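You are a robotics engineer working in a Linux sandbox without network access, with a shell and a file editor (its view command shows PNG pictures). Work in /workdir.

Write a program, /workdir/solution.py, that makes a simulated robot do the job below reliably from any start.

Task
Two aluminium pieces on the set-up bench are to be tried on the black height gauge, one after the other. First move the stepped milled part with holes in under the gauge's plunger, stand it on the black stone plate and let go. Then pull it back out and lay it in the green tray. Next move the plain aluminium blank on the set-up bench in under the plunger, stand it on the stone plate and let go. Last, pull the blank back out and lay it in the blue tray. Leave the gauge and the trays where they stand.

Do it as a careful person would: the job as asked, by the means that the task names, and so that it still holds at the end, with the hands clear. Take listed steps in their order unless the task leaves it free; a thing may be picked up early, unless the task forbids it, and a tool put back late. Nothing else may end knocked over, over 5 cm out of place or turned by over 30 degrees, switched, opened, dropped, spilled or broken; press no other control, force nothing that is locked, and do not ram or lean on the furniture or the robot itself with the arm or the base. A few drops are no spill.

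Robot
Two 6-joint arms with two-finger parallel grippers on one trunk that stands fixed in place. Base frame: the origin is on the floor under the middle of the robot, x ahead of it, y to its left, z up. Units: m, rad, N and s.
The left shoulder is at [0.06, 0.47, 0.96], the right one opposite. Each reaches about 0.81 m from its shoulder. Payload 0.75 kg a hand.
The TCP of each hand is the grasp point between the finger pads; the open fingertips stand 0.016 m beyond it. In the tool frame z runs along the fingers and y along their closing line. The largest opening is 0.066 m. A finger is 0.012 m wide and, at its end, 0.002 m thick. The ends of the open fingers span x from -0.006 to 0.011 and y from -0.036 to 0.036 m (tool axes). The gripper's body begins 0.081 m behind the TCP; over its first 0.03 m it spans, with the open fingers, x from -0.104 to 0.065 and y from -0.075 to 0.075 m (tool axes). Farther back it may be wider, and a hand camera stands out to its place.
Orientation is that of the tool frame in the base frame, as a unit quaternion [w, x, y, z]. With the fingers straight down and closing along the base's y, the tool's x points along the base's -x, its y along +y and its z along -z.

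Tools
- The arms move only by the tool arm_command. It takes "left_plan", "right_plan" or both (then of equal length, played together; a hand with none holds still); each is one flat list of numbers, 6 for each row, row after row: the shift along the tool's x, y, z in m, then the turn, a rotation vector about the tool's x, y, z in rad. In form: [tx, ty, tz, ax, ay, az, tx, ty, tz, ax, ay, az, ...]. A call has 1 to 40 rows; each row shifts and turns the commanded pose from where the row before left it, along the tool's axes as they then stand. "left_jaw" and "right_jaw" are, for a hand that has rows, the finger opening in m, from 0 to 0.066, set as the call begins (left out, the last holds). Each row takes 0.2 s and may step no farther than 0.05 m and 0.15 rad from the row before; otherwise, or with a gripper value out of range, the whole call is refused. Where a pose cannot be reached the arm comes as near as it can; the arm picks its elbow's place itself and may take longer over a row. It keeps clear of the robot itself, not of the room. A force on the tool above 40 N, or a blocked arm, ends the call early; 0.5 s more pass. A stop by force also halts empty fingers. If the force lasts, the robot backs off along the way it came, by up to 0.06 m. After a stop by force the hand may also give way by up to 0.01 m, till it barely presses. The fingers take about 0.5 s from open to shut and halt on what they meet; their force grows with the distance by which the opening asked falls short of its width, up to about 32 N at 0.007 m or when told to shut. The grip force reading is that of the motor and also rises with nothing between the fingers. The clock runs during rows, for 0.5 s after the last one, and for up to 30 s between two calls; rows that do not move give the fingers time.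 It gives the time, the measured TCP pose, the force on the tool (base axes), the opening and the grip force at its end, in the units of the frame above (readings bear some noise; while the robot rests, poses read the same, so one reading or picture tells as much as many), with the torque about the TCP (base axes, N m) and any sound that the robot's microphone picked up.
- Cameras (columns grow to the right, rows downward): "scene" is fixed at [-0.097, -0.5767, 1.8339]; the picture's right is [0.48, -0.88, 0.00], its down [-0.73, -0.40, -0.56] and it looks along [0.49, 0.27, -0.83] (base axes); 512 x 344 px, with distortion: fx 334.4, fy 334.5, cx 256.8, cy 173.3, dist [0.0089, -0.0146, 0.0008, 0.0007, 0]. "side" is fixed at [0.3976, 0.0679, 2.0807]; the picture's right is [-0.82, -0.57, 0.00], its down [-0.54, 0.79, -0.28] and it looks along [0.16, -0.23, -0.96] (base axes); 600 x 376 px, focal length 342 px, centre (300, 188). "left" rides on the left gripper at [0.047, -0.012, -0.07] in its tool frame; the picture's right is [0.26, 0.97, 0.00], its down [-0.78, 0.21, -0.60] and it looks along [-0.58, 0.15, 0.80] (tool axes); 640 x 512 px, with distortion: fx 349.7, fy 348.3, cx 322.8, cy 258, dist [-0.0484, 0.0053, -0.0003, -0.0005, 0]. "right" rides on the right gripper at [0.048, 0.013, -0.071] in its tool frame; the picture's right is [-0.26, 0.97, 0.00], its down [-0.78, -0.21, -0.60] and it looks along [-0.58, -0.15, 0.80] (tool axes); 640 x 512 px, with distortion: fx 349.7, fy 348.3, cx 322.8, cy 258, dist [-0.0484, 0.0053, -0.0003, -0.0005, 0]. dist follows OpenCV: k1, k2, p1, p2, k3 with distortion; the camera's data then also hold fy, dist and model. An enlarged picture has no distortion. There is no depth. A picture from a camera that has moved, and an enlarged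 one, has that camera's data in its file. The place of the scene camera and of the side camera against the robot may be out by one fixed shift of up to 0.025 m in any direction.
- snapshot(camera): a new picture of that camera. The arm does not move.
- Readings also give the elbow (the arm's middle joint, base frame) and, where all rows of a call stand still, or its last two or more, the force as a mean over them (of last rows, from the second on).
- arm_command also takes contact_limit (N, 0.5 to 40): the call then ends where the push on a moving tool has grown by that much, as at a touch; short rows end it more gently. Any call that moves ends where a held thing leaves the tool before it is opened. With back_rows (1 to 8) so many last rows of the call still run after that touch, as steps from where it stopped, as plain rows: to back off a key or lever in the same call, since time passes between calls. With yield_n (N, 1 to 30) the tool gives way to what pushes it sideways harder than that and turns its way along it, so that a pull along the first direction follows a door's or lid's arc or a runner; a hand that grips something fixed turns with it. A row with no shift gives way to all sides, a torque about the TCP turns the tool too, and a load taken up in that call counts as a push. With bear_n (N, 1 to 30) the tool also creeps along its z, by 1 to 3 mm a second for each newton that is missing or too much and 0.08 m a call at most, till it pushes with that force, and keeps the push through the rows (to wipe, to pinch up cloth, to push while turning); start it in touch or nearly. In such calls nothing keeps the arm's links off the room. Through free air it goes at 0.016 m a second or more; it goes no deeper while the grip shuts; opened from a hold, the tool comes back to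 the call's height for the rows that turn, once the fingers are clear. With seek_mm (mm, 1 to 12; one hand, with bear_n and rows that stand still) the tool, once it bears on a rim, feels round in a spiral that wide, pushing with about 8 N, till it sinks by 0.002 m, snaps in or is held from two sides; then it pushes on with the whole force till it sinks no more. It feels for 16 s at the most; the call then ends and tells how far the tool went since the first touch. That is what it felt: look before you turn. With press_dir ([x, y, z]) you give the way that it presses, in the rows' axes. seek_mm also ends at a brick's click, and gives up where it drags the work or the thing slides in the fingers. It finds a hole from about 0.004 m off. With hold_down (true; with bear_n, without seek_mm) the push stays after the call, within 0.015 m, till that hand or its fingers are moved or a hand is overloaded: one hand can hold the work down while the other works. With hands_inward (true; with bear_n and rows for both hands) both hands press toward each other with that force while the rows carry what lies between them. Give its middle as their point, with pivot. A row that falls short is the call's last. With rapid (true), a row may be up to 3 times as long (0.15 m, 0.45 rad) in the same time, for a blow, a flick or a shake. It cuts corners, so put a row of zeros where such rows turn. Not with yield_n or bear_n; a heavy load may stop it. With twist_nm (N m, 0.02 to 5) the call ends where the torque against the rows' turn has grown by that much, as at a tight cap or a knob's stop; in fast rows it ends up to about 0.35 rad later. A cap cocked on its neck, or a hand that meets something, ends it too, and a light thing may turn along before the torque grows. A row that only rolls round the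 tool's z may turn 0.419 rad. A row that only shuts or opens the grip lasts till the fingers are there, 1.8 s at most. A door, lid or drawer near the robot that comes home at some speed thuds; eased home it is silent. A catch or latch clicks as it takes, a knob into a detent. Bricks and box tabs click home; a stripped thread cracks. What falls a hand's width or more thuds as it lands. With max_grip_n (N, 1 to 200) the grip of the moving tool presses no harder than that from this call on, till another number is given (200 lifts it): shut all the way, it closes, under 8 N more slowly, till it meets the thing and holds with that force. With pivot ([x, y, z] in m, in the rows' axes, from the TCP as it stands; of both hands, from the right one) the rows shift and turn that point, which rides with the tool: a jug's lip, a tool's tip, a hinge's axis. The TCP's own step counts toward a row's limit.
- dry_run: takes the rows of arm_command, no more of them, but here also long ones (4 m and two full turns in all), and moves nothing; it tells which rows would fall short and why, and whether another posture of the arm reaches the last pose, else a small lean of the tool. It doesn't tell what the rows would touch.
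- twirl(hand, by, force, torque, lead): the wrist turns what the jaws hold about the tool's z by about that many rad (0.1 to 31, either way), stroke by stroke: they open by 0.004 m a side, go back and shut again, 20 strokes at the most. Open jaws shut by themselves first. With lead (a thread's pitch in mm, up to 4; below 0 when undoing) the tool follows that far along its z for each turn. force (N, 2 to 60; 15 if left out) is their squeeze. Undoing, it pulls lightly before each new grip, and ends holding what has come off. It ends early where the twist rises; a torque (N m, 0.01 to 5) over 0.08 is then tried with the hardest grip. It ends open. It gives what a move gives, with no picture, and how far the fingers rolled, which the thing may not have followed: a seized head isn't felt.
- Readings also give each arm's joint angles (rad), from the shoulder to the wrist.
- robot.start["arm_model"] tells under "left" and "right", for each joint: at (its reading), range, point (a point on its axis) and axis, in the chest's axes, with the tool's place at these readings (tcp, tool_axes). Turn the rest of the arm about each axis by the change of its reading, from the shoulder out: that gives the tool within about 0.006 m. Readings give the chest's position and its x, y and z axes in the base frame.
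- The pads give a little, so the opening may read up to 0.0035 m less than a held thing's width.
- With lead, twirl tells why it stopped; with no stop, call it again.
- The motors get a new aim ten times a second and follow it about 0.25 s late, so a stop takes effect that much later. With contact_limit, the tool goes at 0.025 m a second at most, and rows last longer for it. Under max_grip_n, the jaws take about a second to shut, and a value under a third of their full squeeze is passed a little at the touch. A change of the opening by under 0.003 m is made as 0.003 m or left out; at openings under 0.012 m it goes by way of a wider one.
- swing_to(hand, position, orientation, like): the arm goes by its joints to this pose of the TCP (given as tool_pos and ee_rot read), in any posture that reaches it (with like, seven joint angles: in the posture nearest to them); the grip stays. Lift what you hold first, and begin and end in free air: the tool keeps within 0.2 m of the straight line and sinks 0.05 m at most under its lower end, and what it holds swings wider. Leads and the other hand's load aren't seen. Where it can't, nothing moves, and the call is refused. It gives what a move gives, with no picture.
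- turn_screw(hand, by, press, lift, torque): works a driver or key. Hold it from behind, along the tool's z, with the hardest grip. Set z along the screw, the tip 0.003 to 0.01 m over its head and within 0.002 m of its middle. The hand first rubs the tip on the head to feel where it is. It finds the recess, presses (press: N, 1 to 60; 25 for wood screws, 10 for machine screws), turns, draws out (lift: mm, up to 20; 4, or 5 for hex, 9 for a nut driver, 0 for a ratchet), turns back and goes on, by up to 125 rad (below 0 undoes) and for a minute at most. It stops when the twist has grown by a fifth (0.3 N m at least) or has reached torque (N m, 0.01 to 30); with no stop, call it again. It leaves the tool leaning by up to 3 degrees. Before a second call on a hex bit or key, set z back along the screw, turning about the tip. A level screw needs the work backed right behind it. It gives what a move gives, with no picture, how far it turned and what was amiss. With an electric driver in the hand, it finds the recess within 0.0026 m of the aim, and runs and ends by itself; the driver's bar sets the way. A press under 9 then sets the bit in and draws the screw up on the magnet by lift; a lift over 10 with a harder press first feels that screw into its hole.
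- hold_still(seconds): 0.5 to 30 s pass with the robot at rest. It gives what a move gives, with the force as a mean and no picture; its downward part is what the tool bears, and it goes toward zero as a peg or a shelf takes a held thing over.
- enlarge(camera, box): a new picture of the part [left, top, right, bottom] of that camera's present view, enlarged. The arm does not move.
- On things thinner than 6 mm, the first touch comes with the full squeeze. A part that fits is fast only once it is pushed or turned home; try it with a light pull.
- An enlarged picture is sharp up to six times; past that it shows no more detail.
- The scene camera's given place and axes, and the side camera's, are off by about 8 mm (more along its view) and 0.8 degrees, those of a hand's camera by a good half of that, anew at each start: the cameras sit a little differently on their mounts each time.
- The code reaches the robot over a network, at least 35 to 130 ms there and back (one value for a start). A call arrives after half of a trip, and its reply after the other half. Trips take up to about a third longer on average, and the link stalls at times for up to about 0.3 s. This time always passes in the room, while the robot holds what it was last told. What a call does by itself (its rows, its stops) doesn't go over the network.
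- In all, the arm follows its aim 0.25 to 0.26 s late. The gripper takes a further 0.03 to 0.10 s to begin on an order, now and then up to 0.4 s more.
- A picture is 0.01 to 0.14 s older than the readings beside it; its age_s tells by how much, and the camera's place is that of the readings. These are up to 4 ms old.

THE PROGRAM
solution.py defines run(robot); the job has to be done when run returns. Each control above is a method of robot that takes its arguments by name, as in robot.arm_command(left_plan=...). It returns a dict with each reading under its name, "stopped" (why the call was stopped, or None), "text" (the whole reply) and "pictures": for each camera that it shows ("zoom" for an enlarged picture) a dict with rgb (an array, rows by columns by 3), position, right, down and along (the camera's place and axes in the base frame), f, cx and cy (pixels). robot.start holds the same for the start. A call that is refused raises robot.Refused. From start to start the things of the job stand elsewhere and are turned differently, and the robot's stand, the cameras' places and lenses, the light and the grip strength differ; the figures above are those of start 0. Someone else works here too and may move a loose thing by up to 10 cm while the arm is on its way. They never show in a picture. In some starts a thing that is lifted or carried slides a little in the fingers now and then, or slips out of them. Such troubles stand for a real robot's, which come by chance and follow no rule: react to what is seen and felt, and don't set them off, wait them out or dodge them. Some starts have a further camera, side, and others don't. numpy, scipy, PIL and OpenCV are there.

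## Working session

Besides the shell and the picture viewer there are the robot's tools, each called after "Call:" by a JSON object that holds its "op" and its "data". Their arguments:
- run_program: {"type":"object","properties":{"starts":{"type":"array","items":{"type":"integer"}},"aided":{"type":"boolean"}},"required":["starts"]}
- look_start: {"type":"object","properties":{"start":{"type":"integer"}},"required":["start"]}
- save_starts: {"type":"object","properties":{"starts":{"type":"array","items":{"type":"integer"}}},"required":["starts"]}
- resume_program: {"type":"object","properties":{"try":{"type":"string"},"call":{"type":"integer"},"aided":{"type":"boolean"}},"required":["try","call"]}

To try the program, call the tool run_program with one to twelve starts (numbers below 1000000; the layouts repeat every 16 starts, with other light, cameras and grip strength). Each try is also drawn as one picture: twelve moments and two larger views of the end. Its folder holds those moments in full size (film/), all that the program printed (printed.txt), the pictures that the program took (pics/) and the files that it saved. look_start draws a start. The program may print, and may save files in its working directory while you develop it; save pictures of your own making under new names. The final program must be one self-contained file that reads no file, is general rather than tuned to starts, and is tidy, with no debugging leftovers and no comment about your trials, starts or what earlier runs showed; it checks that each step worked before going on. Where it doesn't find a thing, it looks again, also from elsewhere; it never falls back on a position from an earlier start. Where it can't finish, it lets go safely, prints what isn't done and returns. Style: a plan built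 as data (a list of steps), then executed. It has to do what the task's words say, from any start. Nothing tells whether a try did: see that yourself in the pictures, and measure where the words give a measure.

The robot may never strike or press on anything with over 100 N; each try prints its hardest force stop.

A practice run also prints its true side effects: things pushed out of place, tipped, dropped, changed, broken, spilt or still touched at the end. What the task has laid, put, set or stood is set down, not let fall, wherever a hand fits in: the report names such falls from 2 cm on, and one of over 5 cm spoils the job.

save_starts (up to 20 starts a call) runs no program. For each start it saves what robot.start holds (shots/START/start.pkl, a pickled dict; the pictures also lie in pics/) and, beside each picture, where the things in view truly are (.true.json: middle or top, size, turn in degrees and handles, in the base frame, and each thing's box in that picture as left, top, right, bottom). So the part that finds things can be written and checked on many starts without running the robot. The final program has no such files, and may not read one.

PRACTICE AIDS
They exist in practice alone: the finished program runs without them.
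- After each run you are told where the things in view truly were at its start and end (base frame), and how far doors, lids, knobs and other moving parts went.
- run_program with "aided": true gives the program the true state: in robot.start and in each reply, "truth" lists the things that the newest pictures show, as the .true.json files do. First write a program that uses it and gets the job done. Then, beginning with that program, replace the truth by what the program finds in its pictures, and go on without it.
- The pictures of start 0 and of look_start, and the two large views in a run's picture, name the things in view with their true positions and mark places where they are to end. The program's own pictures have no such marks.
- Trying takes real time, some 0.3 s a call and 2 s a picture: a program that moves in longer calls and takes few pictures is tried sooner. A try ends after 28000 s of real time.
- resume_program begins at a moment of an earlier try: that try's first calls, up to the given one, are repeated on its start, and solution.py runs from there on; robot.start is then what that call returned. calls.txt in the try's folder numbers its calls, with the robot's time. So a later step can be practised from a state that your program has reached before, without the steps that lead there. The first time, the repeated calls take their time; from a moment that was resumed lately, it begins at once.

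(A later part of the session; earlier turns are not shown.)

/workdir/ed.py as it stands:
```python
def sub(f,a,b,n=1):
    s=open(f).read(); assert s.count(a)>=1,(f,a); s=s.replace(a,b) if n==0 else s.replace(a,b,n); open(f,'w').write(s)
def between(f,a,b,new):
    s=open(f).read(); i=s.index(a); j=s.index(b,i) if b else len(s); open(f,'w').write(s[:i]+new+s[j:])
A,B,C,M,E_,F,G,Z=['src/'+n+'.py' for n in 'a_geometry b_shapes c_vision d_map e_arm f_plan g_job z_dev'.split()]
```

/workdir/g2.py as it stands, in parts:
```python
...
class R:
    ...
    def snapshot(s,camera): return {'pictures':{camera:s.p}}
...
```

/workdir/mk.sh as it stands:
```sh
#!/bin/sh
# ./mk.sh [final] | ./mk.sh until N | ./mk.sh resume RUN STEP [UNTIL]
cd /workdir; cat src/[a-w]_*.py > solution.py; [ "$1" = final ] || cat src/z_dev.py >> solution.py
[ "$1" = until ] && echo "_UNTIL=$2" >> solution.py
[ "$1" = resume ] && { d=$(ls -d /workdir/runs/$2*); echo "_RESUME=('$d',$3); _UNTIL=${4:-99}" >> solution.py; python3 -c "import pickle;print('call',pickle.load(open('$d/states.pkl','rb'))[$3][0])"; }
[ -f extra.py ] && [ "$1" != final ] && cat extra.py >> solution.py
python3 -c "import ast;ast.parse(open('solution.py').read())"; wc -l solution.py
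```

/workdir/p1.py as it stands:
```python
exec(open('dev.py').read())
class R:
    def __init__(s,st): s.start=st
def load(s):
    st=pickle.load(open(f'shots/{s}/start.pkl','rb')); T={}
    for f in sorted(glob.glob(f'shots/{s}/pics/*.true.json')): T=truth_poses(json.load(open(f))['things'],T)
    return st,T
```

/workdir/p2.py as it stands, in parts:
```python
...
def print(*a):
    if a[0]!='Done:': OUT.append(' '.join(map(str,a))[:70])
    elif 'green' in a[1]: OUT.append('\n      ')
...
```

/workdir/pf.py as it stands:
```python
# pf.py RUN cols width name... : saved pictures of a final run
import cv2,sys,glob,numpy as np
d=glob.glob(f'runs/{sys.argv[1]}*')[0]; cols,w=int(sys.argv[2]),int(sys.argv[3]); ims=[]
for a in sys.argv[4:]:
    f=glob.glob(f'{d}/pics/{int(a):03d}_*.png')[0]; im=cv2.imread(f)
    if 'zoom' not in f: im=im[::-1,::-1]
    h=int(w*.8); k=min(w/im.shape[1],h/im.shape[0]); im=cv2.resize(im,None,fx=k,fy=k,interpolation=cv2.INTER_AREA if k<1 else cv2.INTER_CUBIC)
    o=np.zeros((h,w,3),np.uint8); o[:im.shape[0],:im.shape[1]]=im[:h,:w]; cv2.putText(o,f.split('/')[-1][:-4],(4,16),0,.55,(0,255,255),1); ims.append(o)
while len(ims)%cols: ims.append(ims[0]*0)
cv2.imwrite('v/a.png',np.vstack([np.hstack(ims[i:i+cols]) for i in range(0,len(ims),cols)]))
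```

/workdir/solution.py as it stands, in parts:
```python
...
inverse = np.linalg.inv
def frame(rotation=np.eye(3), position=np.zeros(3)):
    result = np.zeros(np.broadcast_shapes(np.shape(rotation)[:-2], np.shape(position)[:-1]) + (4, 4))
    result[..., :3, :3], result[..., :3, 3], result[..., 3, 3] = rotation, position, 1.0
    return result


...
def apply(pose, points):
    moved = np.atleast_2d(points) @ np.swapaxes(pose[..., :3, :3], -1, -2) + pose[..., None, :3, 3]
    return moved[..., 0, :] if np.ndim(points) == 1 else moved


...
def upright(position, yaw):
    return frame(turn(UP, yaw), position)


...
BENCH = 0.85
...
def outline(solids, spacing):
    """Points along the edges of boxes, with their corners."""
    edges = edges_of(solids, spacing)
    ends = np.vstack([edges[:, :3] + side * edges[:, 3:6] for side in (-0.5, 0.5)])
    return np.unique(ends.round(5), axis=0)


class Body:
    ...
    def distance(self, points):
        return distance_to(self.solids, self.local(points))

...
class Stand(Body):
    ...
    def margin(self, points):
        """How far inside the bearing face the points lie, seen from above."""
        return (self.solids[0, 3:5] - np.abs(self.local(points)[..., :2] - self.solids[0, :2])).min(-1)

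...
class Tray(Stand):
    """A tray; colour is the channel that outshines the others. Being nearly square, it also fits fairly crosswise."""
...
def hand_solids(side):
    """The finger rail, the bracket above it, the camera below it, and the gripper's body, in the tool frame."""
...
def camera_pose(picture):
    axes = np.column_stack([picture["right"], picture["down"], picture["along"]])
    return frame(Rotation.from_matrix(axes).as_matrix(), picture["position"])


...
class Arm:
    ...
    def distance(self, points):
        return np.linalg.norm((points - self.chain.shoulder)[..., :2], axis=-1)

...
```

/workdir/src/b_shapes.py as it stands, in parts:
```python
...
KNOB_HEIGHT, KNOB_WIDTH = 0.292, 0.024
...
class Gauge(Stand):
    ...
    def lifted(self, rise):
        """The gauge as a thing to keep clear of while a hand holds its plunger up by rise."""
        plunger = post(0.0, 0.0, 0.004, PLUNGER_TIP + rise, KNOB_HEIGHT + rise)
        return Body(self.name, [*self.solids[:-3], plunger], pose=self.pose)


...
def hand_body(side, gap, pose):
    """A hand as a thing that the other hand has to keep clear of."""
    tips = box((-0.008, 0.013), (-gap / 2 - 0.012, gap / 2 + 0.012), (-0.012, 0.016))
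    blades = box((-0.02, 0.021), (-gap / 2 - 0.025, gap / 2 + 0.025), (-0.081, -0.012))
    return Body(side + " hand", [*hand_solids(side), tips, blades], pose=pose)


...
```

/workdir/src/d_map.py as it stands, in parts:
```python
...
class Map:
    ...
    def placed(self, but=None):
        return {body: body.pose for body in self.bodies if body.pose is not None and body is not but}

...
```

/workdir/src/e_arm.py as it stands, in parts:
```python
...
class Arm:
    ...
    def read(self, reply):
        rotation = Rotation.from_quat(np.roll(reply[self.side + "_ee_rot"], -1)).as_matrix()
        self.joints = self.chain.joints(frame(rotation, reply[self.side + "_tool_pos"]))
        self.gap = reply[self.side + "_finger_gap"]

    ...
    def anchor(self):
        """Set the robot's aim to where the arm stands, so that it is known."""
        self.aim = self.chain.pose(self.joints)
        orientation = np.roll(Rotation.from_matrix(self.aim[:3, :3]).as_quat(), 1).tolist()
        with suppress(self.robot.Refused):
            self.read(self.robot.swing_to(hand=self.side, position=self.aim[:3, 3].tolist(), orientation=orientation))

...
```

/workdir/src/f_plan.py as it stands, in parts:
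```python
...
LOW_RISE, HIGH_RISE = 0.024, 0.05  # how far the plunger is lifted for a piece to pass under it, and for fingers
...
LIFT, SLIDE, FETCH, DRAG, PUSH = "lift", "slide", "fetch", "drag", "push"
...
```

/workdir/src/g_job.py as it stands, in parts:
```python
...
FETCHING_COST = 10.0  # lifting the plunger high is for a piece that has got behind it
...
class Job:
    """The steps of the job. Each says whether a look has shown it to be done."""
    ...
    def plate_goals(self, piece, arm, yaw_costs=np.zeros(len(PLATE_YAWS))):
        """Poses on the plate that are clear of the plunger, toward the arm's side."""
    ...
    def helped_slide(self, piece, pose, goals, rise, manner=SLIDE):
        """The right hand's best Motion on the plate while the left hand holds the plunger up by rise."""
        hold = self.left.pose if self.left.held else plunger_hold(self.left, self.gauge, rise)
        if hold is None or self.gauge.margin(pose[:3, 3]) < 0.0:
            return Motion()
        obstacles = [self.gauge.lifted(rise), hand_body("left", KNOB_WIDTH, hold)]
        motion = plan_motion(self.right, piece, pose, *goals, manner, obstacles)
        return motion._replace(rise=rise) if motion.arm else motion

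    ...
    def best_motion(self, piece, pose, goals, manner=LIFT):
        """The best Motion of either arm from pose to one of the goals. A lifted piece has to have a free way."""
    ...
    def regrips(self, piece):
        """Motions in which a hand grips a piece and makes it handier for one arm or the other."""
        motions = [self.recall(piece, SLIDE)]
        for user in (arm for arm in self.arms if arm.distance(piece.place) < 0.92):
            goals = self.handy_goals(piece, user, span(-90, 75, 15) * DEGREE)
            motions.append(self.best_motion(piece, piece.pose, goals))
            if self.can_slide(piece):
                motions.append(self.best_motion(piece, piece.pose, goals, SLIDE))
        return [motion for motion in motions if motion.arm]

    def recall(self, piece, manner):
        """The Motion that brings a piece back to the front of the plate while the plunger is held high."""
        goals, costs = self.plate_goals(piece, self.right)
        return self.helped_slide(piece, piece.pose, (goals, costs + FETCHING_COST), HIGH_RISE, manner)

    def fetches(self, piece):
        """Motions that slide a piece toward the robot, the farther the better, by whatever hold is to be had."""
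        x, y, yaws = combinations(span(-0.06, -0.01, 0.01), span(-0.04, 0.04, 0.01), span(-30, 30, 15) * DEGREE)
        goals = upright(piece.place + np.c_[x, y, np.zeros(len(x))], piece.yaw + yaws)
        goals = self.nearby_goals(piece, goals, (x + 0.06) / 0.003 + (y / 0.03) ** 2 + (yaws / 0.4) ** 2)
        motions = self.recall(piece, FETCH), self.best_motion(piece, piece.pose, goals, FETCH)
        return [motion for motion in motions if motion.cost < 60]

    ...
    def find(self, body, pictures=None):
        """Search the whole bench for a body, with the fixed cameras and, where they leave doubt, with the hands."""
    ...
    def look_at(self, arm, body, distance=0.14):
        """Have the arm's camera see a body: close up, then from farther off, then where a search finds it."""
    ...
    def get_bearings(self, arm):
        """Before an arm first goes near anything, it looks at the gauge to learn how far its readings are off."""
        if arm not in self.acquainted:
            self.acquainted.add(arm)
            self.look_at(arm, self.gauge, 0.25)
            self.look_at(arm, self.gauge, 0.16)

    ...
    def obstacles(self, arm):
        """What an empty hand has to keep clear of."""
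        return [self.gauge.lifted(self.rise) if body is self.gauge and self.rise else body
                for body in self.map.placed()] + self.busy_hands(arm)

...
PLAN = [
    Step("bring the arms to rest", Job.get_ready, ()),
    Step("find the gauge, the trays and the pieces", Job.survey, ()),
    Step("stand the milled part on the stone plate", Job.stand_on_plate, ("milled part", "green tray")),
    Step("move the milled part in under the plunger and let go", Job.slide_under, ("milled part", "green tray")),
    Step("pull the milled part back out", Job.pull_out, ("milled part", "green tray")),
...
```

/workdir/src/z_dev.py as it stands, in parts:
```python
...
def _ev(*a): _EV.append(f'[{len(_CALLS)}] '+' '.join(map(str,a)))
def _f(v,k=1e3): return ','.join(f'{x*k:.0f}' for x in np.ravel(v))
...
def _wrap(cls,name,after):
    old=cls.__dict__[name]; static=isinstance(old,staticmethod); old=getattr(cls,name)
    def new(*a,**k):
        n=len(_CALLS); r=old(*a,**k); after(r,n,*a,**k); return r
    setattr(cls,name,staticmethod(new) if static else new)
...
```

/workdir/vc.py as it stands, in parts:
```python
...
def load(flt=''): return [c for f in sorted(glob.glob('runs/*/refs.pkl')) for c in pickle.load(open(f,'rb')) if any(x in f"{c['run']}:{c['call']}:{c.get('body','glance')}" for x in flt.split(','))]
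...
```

View /workdir/runs/057_start190/film.png

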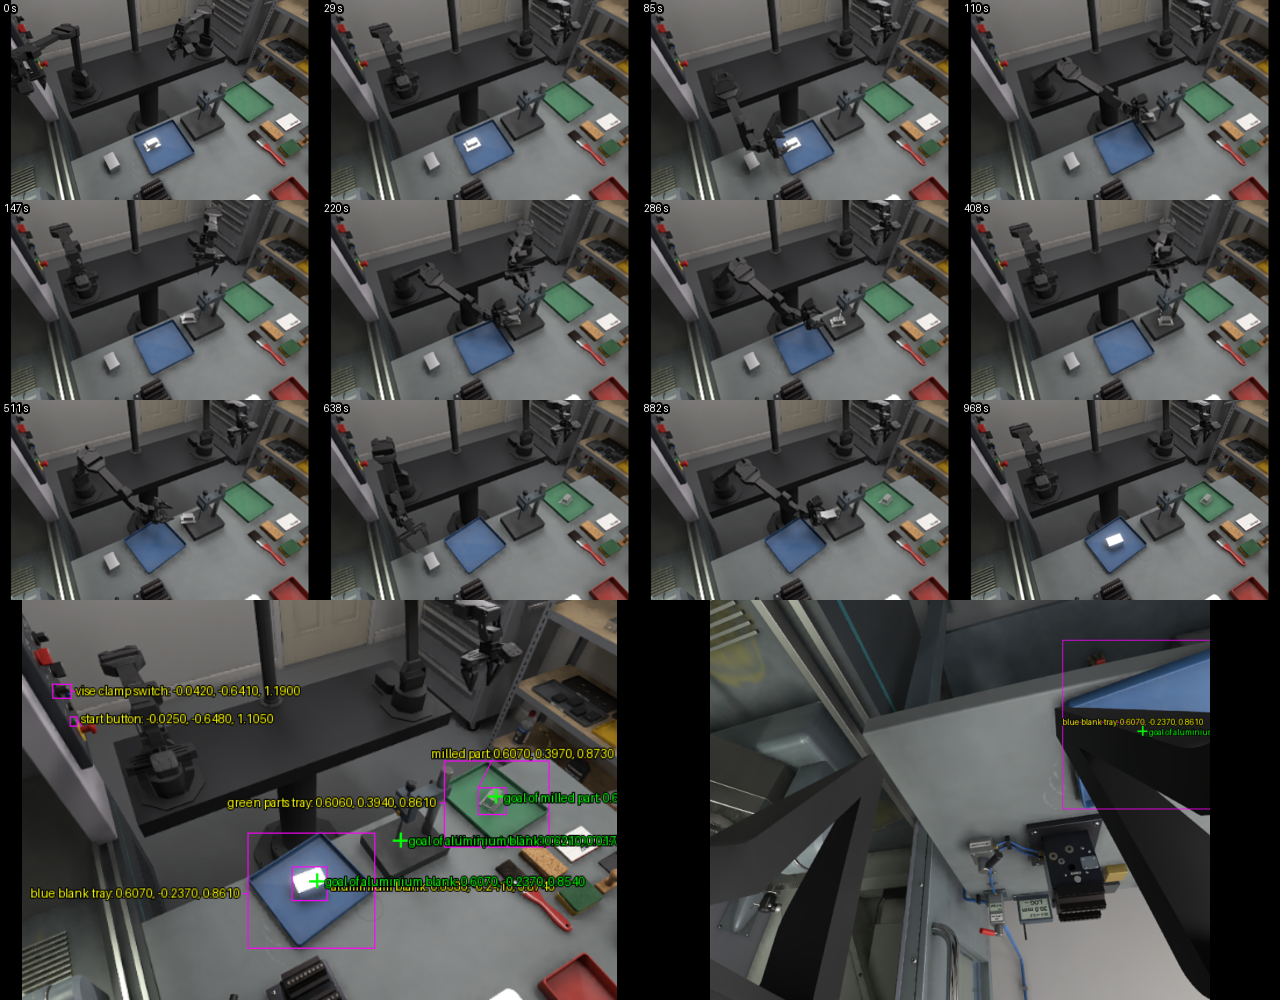

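```bash
cd /workdir && python3 pf.py 057_start190 4 400 127 129 134 141 153 158 189 196 219 224 250 255; python3 - <<'E'
import json,glob,numpy as np
for n in (134,141,153,189,196,219):
    p=json.load(open(glob.glob('runs/057_start190/pics/%03d_*.json'%n)[0])); print(n,p['position'],p['along'],p['down'])
E
```

```text
134 [0.5657, -0.1324, 0.943] [0.4945, 0.8449, 0.2038] [0.1264, -0.3018, 0.9449]
141 [0.5497, -0.0817, 0.9174] [0.5205, 0.83, 0.2007] [0.123, -0.3054, 0.9443]
153 [0.4366, -0.0737, 1.0525] [0.7401, 0.5453, -0.3935] [0.4255, 0.0735, 0.902]
189 [0.6032, -0.0659, 1.0188] [0.0894, 0.519, -0.8501] [-0.6138, -0.6435, -0.4574]
196 [0.5904, -0.0627, 1.0033] [0.0688, 0.5271, -0.847] [-0.5866, -0.6654, -0.4617]
219 [0.4368, -0.1215, 1.0566] [0.7881, 0.48, -0.3854] [0.4248, 0.029, 0.9049]
```

View /workdir/v/a.png

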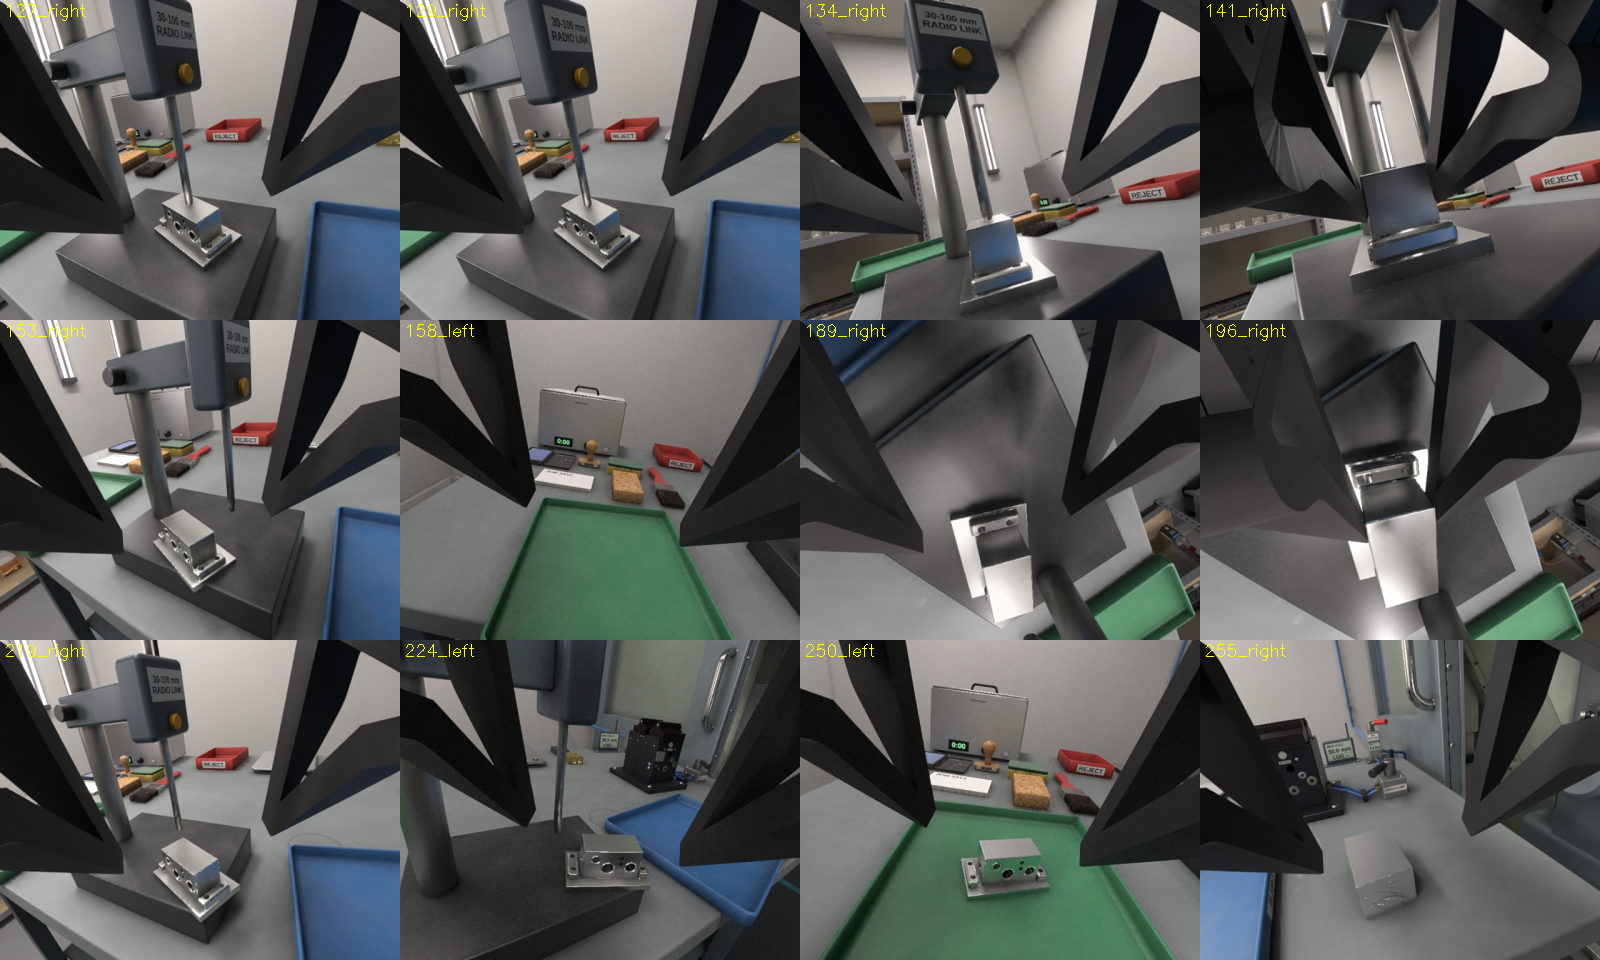

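```bash
cd /workdir && cat > g3.py <<'E'
import json,glob,numpy as np
from solution import *
def cam(n,run='057_start190'):
    p=json.load(open(glob.glob(f'runs/{run}/pics/%03d_right.json'%n)[0])); return camera_pose({k:np.array(v) for k,v in p.items()})
mount=frame(Rotation.from_matrix(np.column_stack([[-0.26,0.97,0.00],[-0.78,-0.21,-0.60],[-0.58,-0.15,0.80]])).as_matrix(),[0.048,0.013,-0.071])
tray=Tray('b',2); tray.pose=upright(np.array([.64,-.207,BENCH]),np.pi/2)
for n in (189,196):
    T=cam(n)@inverse(mount); print(n,'tcp',T[:3,3].round(3),'z axis',T[:3,2].round(2),'x axis',T[:3,0].round(2),'dip',np.degrees(np.arcsin(-T[2,2])).round())
    for i,s in enumerate(hand_solids('right')):
        P=apply(T,outline([s],.01)); k=P[:,2].argmin(); print('   solid',i,'lowest',P[k].round(3),'over bench',round((P[k,2]-BENCH)*1e3),'to tray',round(tray.distance(P).min()*1e3), 'tray margin',round(tray.margin(P[k])*1e3))
E
python3 g3.py | head -20
```

```text
189 tcp [ 0.612 -0.019  0.946] z axis [ 0.44  0.8  -0.41] x axis [0.22 0.34 0.91] dip 24.0
   solid 0 lowest [ 0.636 -0.131  0.95 ] over bench 100 to tray 40 tray margin 41
   solid 1 lowest [ 0.566 -0.142  0.89 ] over bench 40 to tray 20 tray margin 33
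   solid 2 lowest [ 0.615 -0.065  1.013] over bench 163 to tray 40 tray margin -25
   solid 3 lowest [ 0.585 -0.139  0.954] over bench 104 to tray 40 tray margin 49
196 tcp [ 0.598 -0.015  0.931] z axis [ 0.4   0.82 -0.4 ] x axis [0.21 0.35 0.92] dip 24.0
   solid 0 lowest [ 0.626 -0.126  0.934] over bench 84 to tray 40 tray margin 36
   solid 1 lowest [ 0.556 -0.14   0.874] over bench 24 to tray 4 tray margin 23
   solid 2 lowest [ 0.602 -0.061  0.998] over bench 148 to tray 40 tray margin -29
   solid 3 lowest [ 0.576 -0.136  0.938] over bench 88 to tray 40 tray margin 43
```

```bash
cd /workdir && cat p23.py; cat hard.sh; cat all16.sh; cat p21.py | head -60; cat flip.py
```

```text
# p23.py case... (L,m|b,x,y,yaw,step) : mock from a pose on the plate
exec(open('p2.py').read().split("if __name__")[0]); import re
FULL=list(PLAN); TRIES=3
for i,case in enumerate(sys.argv[1:]):
    L,n,x,y,w,k=case.split(','); L,k=int(L),int(k); rng=np.random.default_rng(i)
    def put(J,p,t): p.pose=J.gauge.pose@upright((float(x)/1e3,float(y)/1e3,PLATE_TOP),float(w)*DEGREE); J.get_bearings(J.right); return True
    o=2 if n=='m' else 6
    PLAN[:]=FULL[:2]+[FULL[o]._replace(action=put)]+FULL[o+k:o+4]+FULL[10:]
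    st,T=load(L); OUT.clear(); t=time.time(); run(R(st))
    txt=re.sub(r'/-?\d+| b\d+| e[\d./]+ p[\d.]+| roll-?\d+|the milled part|the blank|Setback:','',' | '.join(OUT)).replace('\n','').replace('lies where no hand can carry it from','X')
    _p(case,'FAIL' if 'Not done' in txt else 'ok',f'[{time.time()-t:.0f}s]',txt[:230],flush=True)
#!/bin/sh
# hard plate poses in the far layouts -> $1
A=""; B=""
for x in 14 27; do for y in 22 36 50; do
A="$A 6,m,$x,$y,55,2 7,m,$x,$y,36,2 6,b,$x,$((y+6)),55,2"; B="$B 8,m,$x,$y,62,2 9,m,$x,$y,66,2 7,b,$x,$((y+6)),25,2"
done; done
python p23.py $A > o1.txt 2>&1 &
python p23.py $B > o2.txt 2>&1
wait; sort o1.txt o2.txt > $1; grep -c ' ok ' $1
(python3 p2.py 0 1 2 3 4 5 6 7 > o1.txt 2>&1 & python3 p2.py 8 9 10 11 12 13 14 15 > o2.txt 2>&1; wait); cat o1.txt o2.txt | sed -E 's/ d-?[0-9]+\/-?[0-9]+ h/ h/g; s/ b[0-9]+//g; s/ h0//g; s/ e[0-9.\/]+ p[0-9.]+//g; s/(C[lr] c[0-9]+( h-?[0-9]+)?) \([^)]*\)/\1/g; s/ m1[0-9][a-zH]+//g' | paste - - | sed -E 's/\s+/ /g' | cut -c1-230 | head -20
# p21.py seed count : mock runs of one piece that gets shifted on the plate (anywhere free, also under a held plunger)
exec(open('p2.py').read().split("if __name__")[0])
_cn=Job.come_near; ST={}
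def cn(self,arm,pose,body,looks=0):
    if isinstance(body,Piece) and self.stands_on(body,self.gauge) and not ST['done']:
        ST['n']-=1
        if ST['n']<0:
            for k in range(2000):
                q=nudged(body.pose,np.r_[0,0,0,0,0,r2.normal()*.06]); q[:3,3]=apply(self.gauge.pose,(r2.uniform(-.03,.03),r2.uniform(-.02,.058),PLATE_TOP)); d=np.linalg.norm(q[:3,3]-body.place)
                if .03<d<.1 and (self.rise or body.gap_to(self.gauge.place,q)>.004) and distance_to(body.solids,apply(inverse(q),apply(self.gauge.pose,[(0,.106,.043)]))).min()>.014:
                    body.pose=q; ST['done']=f"{body.name[0]}{ST['k']} ({(q[0,3]-self.gauge.place[0])*1e3:.0f},{(q[1,3]-self.gauge.place[1])*1e3:.0f};{np.degrees(wrapped(body.yaw,np.pi)):.0f})"; OUT.clear(); return False
    return _cn(self,arm,pose,body,looks)
Job.come_near=cn
FULL=list(PLAN); import re
LS=[int(a) for a in sys.argv[3].split(',')] if len(sys.argv)>3 else list(range(16))
for seed in (range(int(sys.argv[1]),int(sys.argv[1])+int(sys.argv[2])) if sys.argv[2]!='-' else map(int,sys.argv[1].split(','))):
    r2=np.random.default_rng(seed); rng=np.random.default_rng(seed+1000); TRIES=4; L=LS[seed%len(LS)]; k=r2.choice([0,0,0,1,2]); m=r2.random()<.6; ST.update(n=k,k=k,done=None)
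    PLAN[:]=FULL[:2]+(FULL[2:6] if m else FULL[6:10])+FULL[10:]
    st,T=load(L); OUT.clear(); t=time.time(); run(R(st))
    txt=re.sub(r' d-?\d+/-?\d+ h-?\d+ b\d+| e[\d./]+ p[\d.]+| m\d+\w+| roll-?\d+','',' | '.join(OUT)).replace('\n','')
    _p(seed,'L%d'%L,ST['done'],'FAIL' if 'Not done' in txt else 'ok',f'[{time.time()-t:.0f}s]',txt[:190],flush=True)

# forces a fetch with the hand upside down at each pull-out, and stops after the milled part is laid
_h0=holds; _FORCE=[0]
def holds(arm,piece,pose,manner,obstacles):
    g,c=_h0(arm,piece,pose,manner,obstacles) if not(_FORCE[0] and manner==FETCH) else _hf(arm,piece,pose,manner,obstacles)
    return g,c
import types as _ty
def _hf(arm,piece,pose,manner,obstacles):
    global combinations
    old=combinations
    def comb(*v):
        if len(v)==5: v=(v[0],(-15,-10,10,15),v[2],v[3],(np.pi,))
        return old(*v)
    combinations=comb
    try: return _h0(arm,piece,pose,manner,obstacles)
    finally: combinations=old
_po=Job.pull_out; _SEEN=set()
def _forced(J,piece,tray):
    if piece not in _SEEN:
        _SEEN.add(piece); _FORCE[0]=1
        try:
            def plan():
                x,y,yaws=combinations(span(-0.06,-0.03,0.01),span(-0.04,0.04,0.01),span(-30,30,15)*DEGREE)
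                goals=J.nearby_goals(piece,upright(piece.place+np.c_[x,y,0*x],piece.yaw+yaws),(x+0.06)/0.003+(y/0.03)**2+(yaws/0.4)**2)
                return J.best_motion(piece,piece.pose,goals,FETCH)
            m=J.move(piece,plan)
        finally: _FORCE[0]=0
        if m.arm: J.look_at(m.arm,piece)
    return _po(J,piece,tray)
PLAN[4]=PLAN[4]._replace(action=_forced); _UNTIL=4
```

```bash
cd /workdir && cat p2.py | cut -c1-260; ls -la h0.txt h1.txt; grep -c ' ok ' h0.txt h1.txt
```

```text
exec(open('p1.py').read())
# kinematic mock: checks planning only
rng=np.random.default_rng(0); OUT=[]
def follow(self,route,pace,learn=True):
    route=np.vstack([self.joints,route]); P=self.pose_at(np.linspace(route[:-1],route[1:],8)).reshape(-1,4,4)
    if all(b.pose is not None for b in J.map.bodies):
        ob=[b for b in J.obstacles(self) if not isinstance(b,Piece)]
        pts=apply(P,hand_points(self.side,self.gap))
        for c,who in [(b.distance(pts).min(),b.name[:2]) for b in ob]+[(pts[...,2].min()-BENCH,'be')]:
            if c<J.low and not(self.held and self.held.body is J.gauge): J.low,J.who=c,who+('H' if self.held else '')
    if self.held and self.held.body is not J.gauge: J.bends+=list(route[:,2]); J.pitch=min(J.pitch,route[:,4].min())
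    if not((route[1:]>Arm.LOW-.1)&(route[1:]<Arm.HIGH+.1)).all(): OUT.append(f'LIMIT{route.min(0)[3:].round(2)}{route.max(0)[3:].round(2)}')
    self.joints=route[-1]
def jaw(self,o,f=200): self.gap=o or (self.held.width if self.held else 0)
Arm.follow=follow; Arm.jaw=jaw; Arm.anchor=lambda s:None; Arm.view=lambda s:type('V',(),{})()
Map.sight=lambda s,v,b,r,e=0:True; Job.glance=lambda s,a:None
def find(self,b,p=None): b.pose=T[b.name.split()[0]]; self.map.loosen(b,b.doubt(.1,.5))
Job.find=find
_mv=Job.move
def mv(self,piece,plan):
    m=_mv(self,piece,plan)
    dip=lambda P: np.degrees(np.arcsin(-P[2,2]))
    if m.arm:
        g=m.goal[:3,3]; ref=min([self.gauge,self.things['green tray'],self.things['blue tray']],key=lambda b:np.linalg.norm(b.place-g)); pad=(m.hold@PAD)[:3,3]
        OUT.append(f"{'W' if len(m.way)>3 else dict(lift='C',slide='S',fetch='F',drag='D',push='U')[m.manner]}{m.arm.side[0]}{'^' if m.hold[2,0]>0 else ''} c{m.cost:.0f} d{dip(m.hold):.0f}/{dip(m.way[-1]):.0f} h{np.degrees(wrapped(bearing(m.hold[:,2]),np.pi)):
    else: OUT.append('-')
    return m
Job.move=mv
_sd=Job.set_down
def sd(self,arm):
    p=arm.held.body; _sd(self,arm); p.pose=nudged(p.pose,rng.normal(size=6)*[.002,.002,0,0,0,.04]); b=self.bends; self.txt=f' m{self.low*1e3:.0f}{self.who} e{b[0]:.2f}/{min(b):.2f}/{b[-1]:.2f} p{self.pitch:.2f}'.replace('0.','.'); self.low=1; self.bends=[]; se
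Job.set_down=sd
_lp=Job.lift_plunger
def lp(self,r):
    _lp(self,r); OUT.append("P%d"%(r*1e3)); self.low=1
Job.lift_plunger=lp
_n=Job.nudge
def drag(self,arm,p,m):
    h=m.hold; _n(self,arm,p,m); a=arm.joints; under=p.gap_to(self.gauge.place,p.pose)<0
    for k in range(20):
        q=nudged(p.pose,rng.normal(size=6)*[.005,.005,0,0,0,.12])
        if p.gap_to(self.gauge.place,q)>.004 or under and p.gap_to(self.gauge.place,q)<0: p.pose=q; break
    self.txt=f' m{self.low*1e3:.0f}{self.who} roll{np.degrees(np.arcsin(h[2,1])):.0f}'; self.low=1
Job.nudge=drag
_i=Job.__init__
def init(self,r):
    global J; _i(self,r); J=self; self.low=1; self.bends=[]; self.pitch=9
Job.__init__=init
_p=print
def print(*a):
    if a[0]!='Done:': OUT.append(' '.join(map(str,a))[:70])
    elif 'green' in a[1]: OUT.append('\n      ')
if __name__=='__main__':
  for s in map(int,sys.argv[1:]):
    st,T=load(s); OUT.clear(); t=time.time(); run(R(st)); _p(s,f'[{time.time()-t:.0f}s]',' | '.join(OUT),flush=True)
-rw-r--r-- 1 agent agent 3950 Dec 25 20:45 h0.txt
-rw-r--r-- 1 agent agent 4866 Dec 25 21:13 h1.txt
h0.txt:19
h1.txt:21
```

```bash
cd /workdir && head -5 p1.py; cat > near.sh <<'E'
#!/bin/sh
# pieces behind the plunger in the nearer layouts -> $1
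A=""; B=""
for p in 12,40 24,30 26,46; do
A="$A 14,m,$p,50,3 2,m,$p,55,3 12,m,$p,60,3 1,b,$p,40,3"; B="$B 4,m,$p,55,3 10,m,$p,45,3 15,m,$p,50,3 3,b,$p,50,3"
done
python p23.py $A > o1.txt 2>&1 &
python p23.py $B > o2.txt 2>&1
wait; sort o1.txt o2.txt > $1; grep -c ' ok ' $1
E
time sh near.sh n0.txt; cut -c1-170 n0.txt
```

```text
exec(open('dev.py').read())
class R:
    def __init__(s,st): s.start=st
def load(s):
    st=pickle.load(open(f'shots/{s}/start.pkl','rb')); T={}
24
1,b,12,40,40,3 ok [7s] Sr c24 d26 h15 (-44,-42;52) m3ga | Cr c1 d50 h0 (22,25;30) m17blH
1,b,24,30,40,3 ok [2s] Sr c18 d26 h-15 (-52,-34;15) m13ga | Cr c1 d40 h0 (22,25;-30) m17blH
1,b,26,46,40,3 ok [313s] Fr^ c42 d31 h5 (16,56;55) m5gaH | Ur c61 d20 h-40 (33,48;60) m16ga | Fr^ c35 d31 h5 (16,48;59) m5gaH | Fr c31 d26 h0 (-3,48;88) m5gaH | Fr c28 d2
10,m,12,40,45,3 ok [26s] P50 | Sr c28 d24 h-15 (-44,-34;22) m9ga | Cr c1 d45 h0 (-43,-32;39) m15gaH | Cl c2 d35 h90 (0,0;45) m14grH |       
10,m,24,30,45,3 ok [12s] P50 | Fr c22 d26 h10 (-44,-34;60) m3gaH | Cl c3 d30 h90 (0,0;-60) m14gr |       
10,m,26,46,45,3 ok [25s] P50 | Fr^ c27 d24 h-15 (-44,-34;15) m6beH | Cr c1 d45 h0 (-46,-34;44) m15gaH | Cl c3 d35 h90 (0,0;45) m14grH |       
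12,m,12,40,60,3 ok [8s] P50 | Sr c23 d26 h0 (-44,-34;68) m3ga | Cl c1 d40 h90 (0,0;-64) m12gaH |       
12,m,24,30,60,3 ok [8s] P50 | Sr c23 d26 h0 (-44,-34;68) m3ga | Cl c1 d40 h90 (0,0;-64) m11gaH |       
12,m,26,46,60,3 ok [25s] P50 | Fr^ c31 d21 h0 (-44,-34;75) m-3bl | Cl c1 d40 h90 (0,0;-64) m6bl |       
14,m,12,40,50,3 ok [10s] P50 | Sr c23 d26 h0 (-44,-34;68) m3gaH | Cl c2 d35 h90 (0,0;-70) m13gr |       
14,m,24,30,50,3 ok [12s] P50 | Fr c22 d26 h5 (-44,-34;68) m3gaH | Cl c2 d35 h90 (0,0;-70) m13gr |       
14,m,26,46,50,3 ok [8s] P50 | Fr^ c25 d24 h0 (-44,-34;68) m-3blH | Cl c2 d35 h90 (0,0;-70) m13gr |       
15,m,12,40,50,3 ok [27s] P50 | Sr c22 d26 h0 (-44,-34;60) m3gaH | Cr c1 d45 h0 (-44,-35;33) m15gaH | Cl c4 d30 h90 (0,0;37) m11gaH |       
15,m,24,30,50,3 ok [36s] P50 | Fr c21 d26 h5 (-44,-34;60) m3gaH | Cr c1 d45 h0 (-42,-30;33) m15gaH | Cl c5 d30 h90 (0,0;37) m8gaH |       
15,m,26,46,50,3 ok [27s] P50 | Fr^ c24 d24 h0 (-44,-34;60) m-3bl | Cr c1 d45 h0 (-46,-35;45) m15gaH | Cl c5 d35 h90 (0,0;37) m12gaH |       
2,m,12,40,55,3 ok [13s] P50 | Fr c21 d26 h5 (-44,-34;68) m3gaH | Cl c2 d30 h90 (0,0;-59) m14gr |       
2,m,24,30,55,3 ok [7s] P50 | Sr c21 d26 h0 (-44,-34;68) m3gaH | Cl c2 d30 h90 (0,0;-59) m14gr |       
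2,m,26,46,55,3 ok [8s] P50 | Fr^ c26 d24 h-5 (-44,-34;68) m-3blH | Cl c2 d35 h90 (0,0;-59) m14gr |       
3,b,12,40,50,3 ok [2s] Sr c9 d28 h0 (-44,-42;60) m6gaH | Cr c2 d40 h0 (44,0;0) m17blH
3,b,24,30,50,3 ok [3s] Sr c9 d28 h0 (-44,-42;60) m7ga | Cr c2 d40 h0 (44,0;0) m17blH
3,b,26,46,50,3 ok [8s] P50 | Fr^ c26 d26 h5 (-52,-26;75) m-3blH | Cr c3 d35 h-8 (44,25;15) m17blH
4,m,12,40,55,3 ok [14s] P50 | Fr c21 d26 h5 (-44,-34;68) m3gaH | Cl c2 d30 h90 (0,0;-63) m13gr |       
4,m,24,30,55,3 ok [9s] P50 | Sr c21 d26 h0 (-44,-34;68) m3gaH | Cl c2 d35 h90 (0,0;-63) m13gr |       
4,m,26,46,55,3 ok [9s] P50 | Fr^ c26 d24 h-5 (-44,-34;68) m-3blH | Cl c2 d35 h90 (0,0;-63) m13gr |       
real	7m0.542s
user	9m52.228s
sys	0m19.993s
```

```bash
cd /workdir && python3 - <<'E'
from ed import *
sub(G,'''        obstacles = [self.gauge.lifted(rise), hand_body("left", KNOB_WIDTH, hold)]
''','''        obstacles = [self.gauge.lifted(rise) if body is self.gauge else body for body in self.map.placed(but=piece)]
        obstacles.append(hand_body("left", KNOB_WIDTH, hold))
''')
E
./mk.sh final
cat > far.sh <<'E'
#!/bin/sh
python p23.py 14,m,26,46,50,3 2,m,26,46,55,3 12,m,26,46,60,3 3,b,26,46,50,3 > o1.txt 2>&1 &
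python p23.py 4,m,26,46,55,3 10,m,26,46,45,3 15,m,26,46,50,3 14,m,20,44,55,3 > o2.txt 2>&1
wait; sort o1.txt o2.txt > $1; grep -c ' ok ' $1
E
time timeout 570 sh far.sh n1.txt; cut -c1-250 n1.txt
```

```text
2167 solution.py
7
10,m,26,46,45,3 ok [21s] P50 | Fr^ c27 d24 h-15 (-44,-34;15) m6beH | Cr c2 d45 h0 (-43,-32;46) m15gaH | Cl c3 d35 h90 (0,0;45) m14grH |       
12,m,26,46,60,3 FAIL [51s] - |   X | - |   X | - |   X | Not done: lay  in the green tray
14,m,20,44,55,3 ok [24s] P50 | Fr^ c30 d26 h-20 (-44,-34;15) m10ga | Cr c3 d40 h0 (-40,-39;45) m15gaH | Cl c2 d40 h90 (0,0;50) m12gaH |       
14,m,26,46,50,3 ok [9s] P50 | Fr^ c29 d24 h-20 (-44,-34;22) m6beH | Cl c4 d30 h90 (0,0;35) m7ga |       
15,m,26,46,50,3 ok [20s] P50 | Fr^ c30 d24 h-20 (-44,-34;15) m6beH | Cr c1 d45 h0 (-44,-35;33) m15gaH | Cl c4 d30 h90 (0,0;37) m11gaH |       
2,m,26,46,55,3 ok [25s] Dl^ c57 d31 h-58 (-46,48;55) m3ga | Cl c1 d45 h90 (0,0;-59) m14gaH |       
3,b,26,46,50,3 ok [6s] P50 | Fr^ c27 d31 h0 (-44,-42;60) m8ga | Cr c2 d40 h0 (44,0;0) m17blH
4,m,26,46,55,3 ok [25s] Dl^ c57 d31 h-58 (-46,48;55) m3ga | Cl c1 d45 h90 (0,0;-63) m15gaH |       
real	1m31.562s
user	2m53.089s
sys	0m5.864s
```

```bash
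cd /workdir && cp -r src old3/src_v8a && python3 - <<'E'
from ed import *
sub(G,'''        motions = [self.recall(piece, SLIDE)]
''','''        motions = [self.recall(piece, self.plate_goals(piece, self.right), SLIDE)]
''')
between(G,'    def recall(self','    def fetches(self','''    def recall(self, piece, goals, manner):
        """The Motion that brings a piece to one of the goals on the plate while the plunger is held high."""
        return self.helped_slide(piece, piece.pose, (goals[0], goals[1] + FETCHING_COST), HIGH_RISE, manner)

''')
sub(G,'''        motions = self.recall(piece, FETCH), self.best_motion(piece, piece.pose, goals, FETCH)
''','''        motions = [self.recall(piece, ends, FETCH) for ends in (self.plate_goals(piece, self.right), goals)]
        motions.append(self.best_motion(piece, piece.pose, goals, FETCH))
''')
E
./mk.sh final; time timeout 570 sh far.sh n2.txt; cut -c1-250 n2.txt
```

```text
2167 solution.py
7
10,m,26,46,45,3 ok [25s] P50 | Fr^ c27 d24 h-15 (-44,-34;15) m6beH | Cr c2 d45 h0 (-43,-32;46) m15gaH | Cl c3 d35 h90 (0,0;45) m14grH |       
12,m,26,46,60,3 FAIL [50s] - |   X | - |   X | - |   X | Not done: lay  in the green tray
14,m,20,44,55,3 ok [8s] P50 | Fr^ c30 d31 h0 (-40,44;70) m4ga | Cl c1 d40 h90 (0,0;-70) m15grH |       
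14,m,26,46,50,3 ok [13s] P50 | Fr^ c31 d24 h-20 (-34,36;20) m6beH | Cl c4 d35 h-15 (0,0;20) m13gr |       
15,m,26,46,50,3 ok [25s] P50 | Fr^ c31 d24 h-20 (-34,36;20) m6beH | Sr c2 d38 h0 (-55,-17;23) m15gaH | Cl c4 d30 h90 (0,0;22) m8ga |       
2,m,26,46,55,3 ok [26s] Dl^ c57 d31 h-58 (-46,48;55) m3ga | Cl c1 d45 h90 (0,0;-59) m14gaH |       
3,b,26,46,50,3 ok [8s] P50 | Fr^ c27 d31 h0 (-44,-42;60) m8ga | Cr c2 d40 h0 (44,0;0) m17blH
4,m,26,46,55,3 ok [26s] Dl^ c57 d31 h-58 (-46,48;55) m3ga | Cl c1 d45 h90 (0,0;-63) m15gaH |       
real	1m36.802s
user	2m52.330s
sys	0m5.970s
```

```bash
cd /workdir && rm -rf src && cp -r old3/src_v8a src && cat > extra.py <<'E'
_ji0=Job.__init__
def _ji(s,rec):
    now=rec.start; rec.start=_pk.load(open('/workdir/shots/%d/start.pkl'%_FRESH,'rb')); _ji0(s,rec)
    for a in s.arms: a.read(now); a.anchor()
Job.__init__=_ji
_FRESH=190
def _survey(J):
    P={}
    for t in list(J.things.values()): J.find(t,P)
    for a in J.arms: J.get_bearings(a)
    J.look_at(J.right,J.trays[0],.22); J.look_at(J.right,J.things['milled part'])
    return True
_wrap(Job,'set_down',lambda r,n,J,a:(a.robot.snapshot(camera='side'),_ev('   tray',_f(_TRUTH['blue blank tray']['top'][:2]),'gauge',_f(_TRUTH['gauge plate']['top'][:2]))))
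PLAN[:]=[PLAN[0],PLAN[1]._replace(action=_survey),PLAN[5],PLAN[10]]
E
./mk.sh
```

```text
2294 solution.py
```

Call:
{"op": "save_starts", "data": {"starts": [190]}}

```text
shots/190: start.pkl, pics/000_scene.true.json, pics/000_right.true.json, pics/000_left.true.json, pics/000_side.true.json
```

Call:
{"op": "resume_program", "data": {"try": "057_start190", "call": 134, "aided": true}}

```text
start 190: the program ran to its end; ended at 723 s after 124 calls; force stops 0; side effects: none; picture: runs/059_start190/film.png
truly, at the start (base frame, m): milled part middle [0.61, -0.257, 0.873], turned -180.0 degrees; gauge plate top [0.62, 0.018, 0.89], turned -90.0 degrees; green parts tray top [0.606, 0.394, 0.854], turned -175.0 degrees; aluminium blank middle [0.61, -0.476, 0.87], turned 96.0 degrees; blue blank tray top [0.64, -0.207, 0.854], turned -90.0 degrees; start button middle [-0.025, -0.648, 1.105], slid to -0.0 (shut 0.0, open 0.004); main switch middle [-0.042, -0.641, 1.285], turned to 45.0 degrees (shut -45.0, open 45.0); emergency stop button middle [-0.095, -0.628, 1.02], slid to 0.0 (shut 0.0, open 0.008); gauge plunger middle [0.62, 0.018, 1.081], slid to -0.0 (shut 0.0, open 0.07); height gauge middle [0.62, 0.053, 0.995], turned -90.0 degrees; work light switch middle [-0.148, -0.641, 1.19], turned to 45.0 degrees (shut -45.0, open 45.0); program switch middle [-0.148, -0.641, 1.285], turned to -45.0 degrees (shut -45.0, open 45.0)
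truly, at the end (base frame, m): milled part middle [0.608, 0.399, 0.873], turned -159.0 degrees; gauge plate top [0.619, 0.018, 0.89], turned -90.0 degrees; green parts tray top [0.606, 0.394, 0.854], turned -175.0 degrees; aluminium blank middle [0.61, -0.476, 0.87], turned 96.0 degrees; blue blank tray top [0.64, -0.207, 0.854], turned -90.0 degrees; green parts tray middle [0.606, 0.394, 0.861], turned -175.0 degrees; start button middle [-0.025, -0.648, 1.105], slid to -0.0 (shut 0.0, open 0.004); vise clamp switch middle [-0.042, -0.641, 1.19], turned to -45.0 degrees (shut -45.0, open 45.0)
truly, parts that move: start button slides from 0 (shut) to 4 (open) mm: -0 at the start, -0 to -0 on the way, -0 at the end; main switch turns from -45 (shut) to 45 (open) degrees: 45 at the start, 45 to 45 on the way, 45 at the end; emergency stop button slides from 0 (shut) to 8 (open) mm: 0 at the start, 0 to 0 on the way, 0 at the end; gauge plunger slides from 0 (shut) to 70 (open) mm: -0 at the start, -0 to 57 on the way, -0 at the end; work light switch turns from -45 (shut) to 45 (open) degrees: 45 at the start, 45 to 45 on the way, 45 at the end; program switch turns from -45 (shut) to 45 (open) degrees: -45 at the start, -45 to -45 on the way, -45 at the end; bench vise right jaw slides from 0 (shut) to 6 (open) mm: 0 at the start, 0 to 0 on the way, 0 at the end; bench vise left jaw slides from 0 (shut) to 6 (open) mm: 0 at the start, 0 to 0 on the way, 0 at the end
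```

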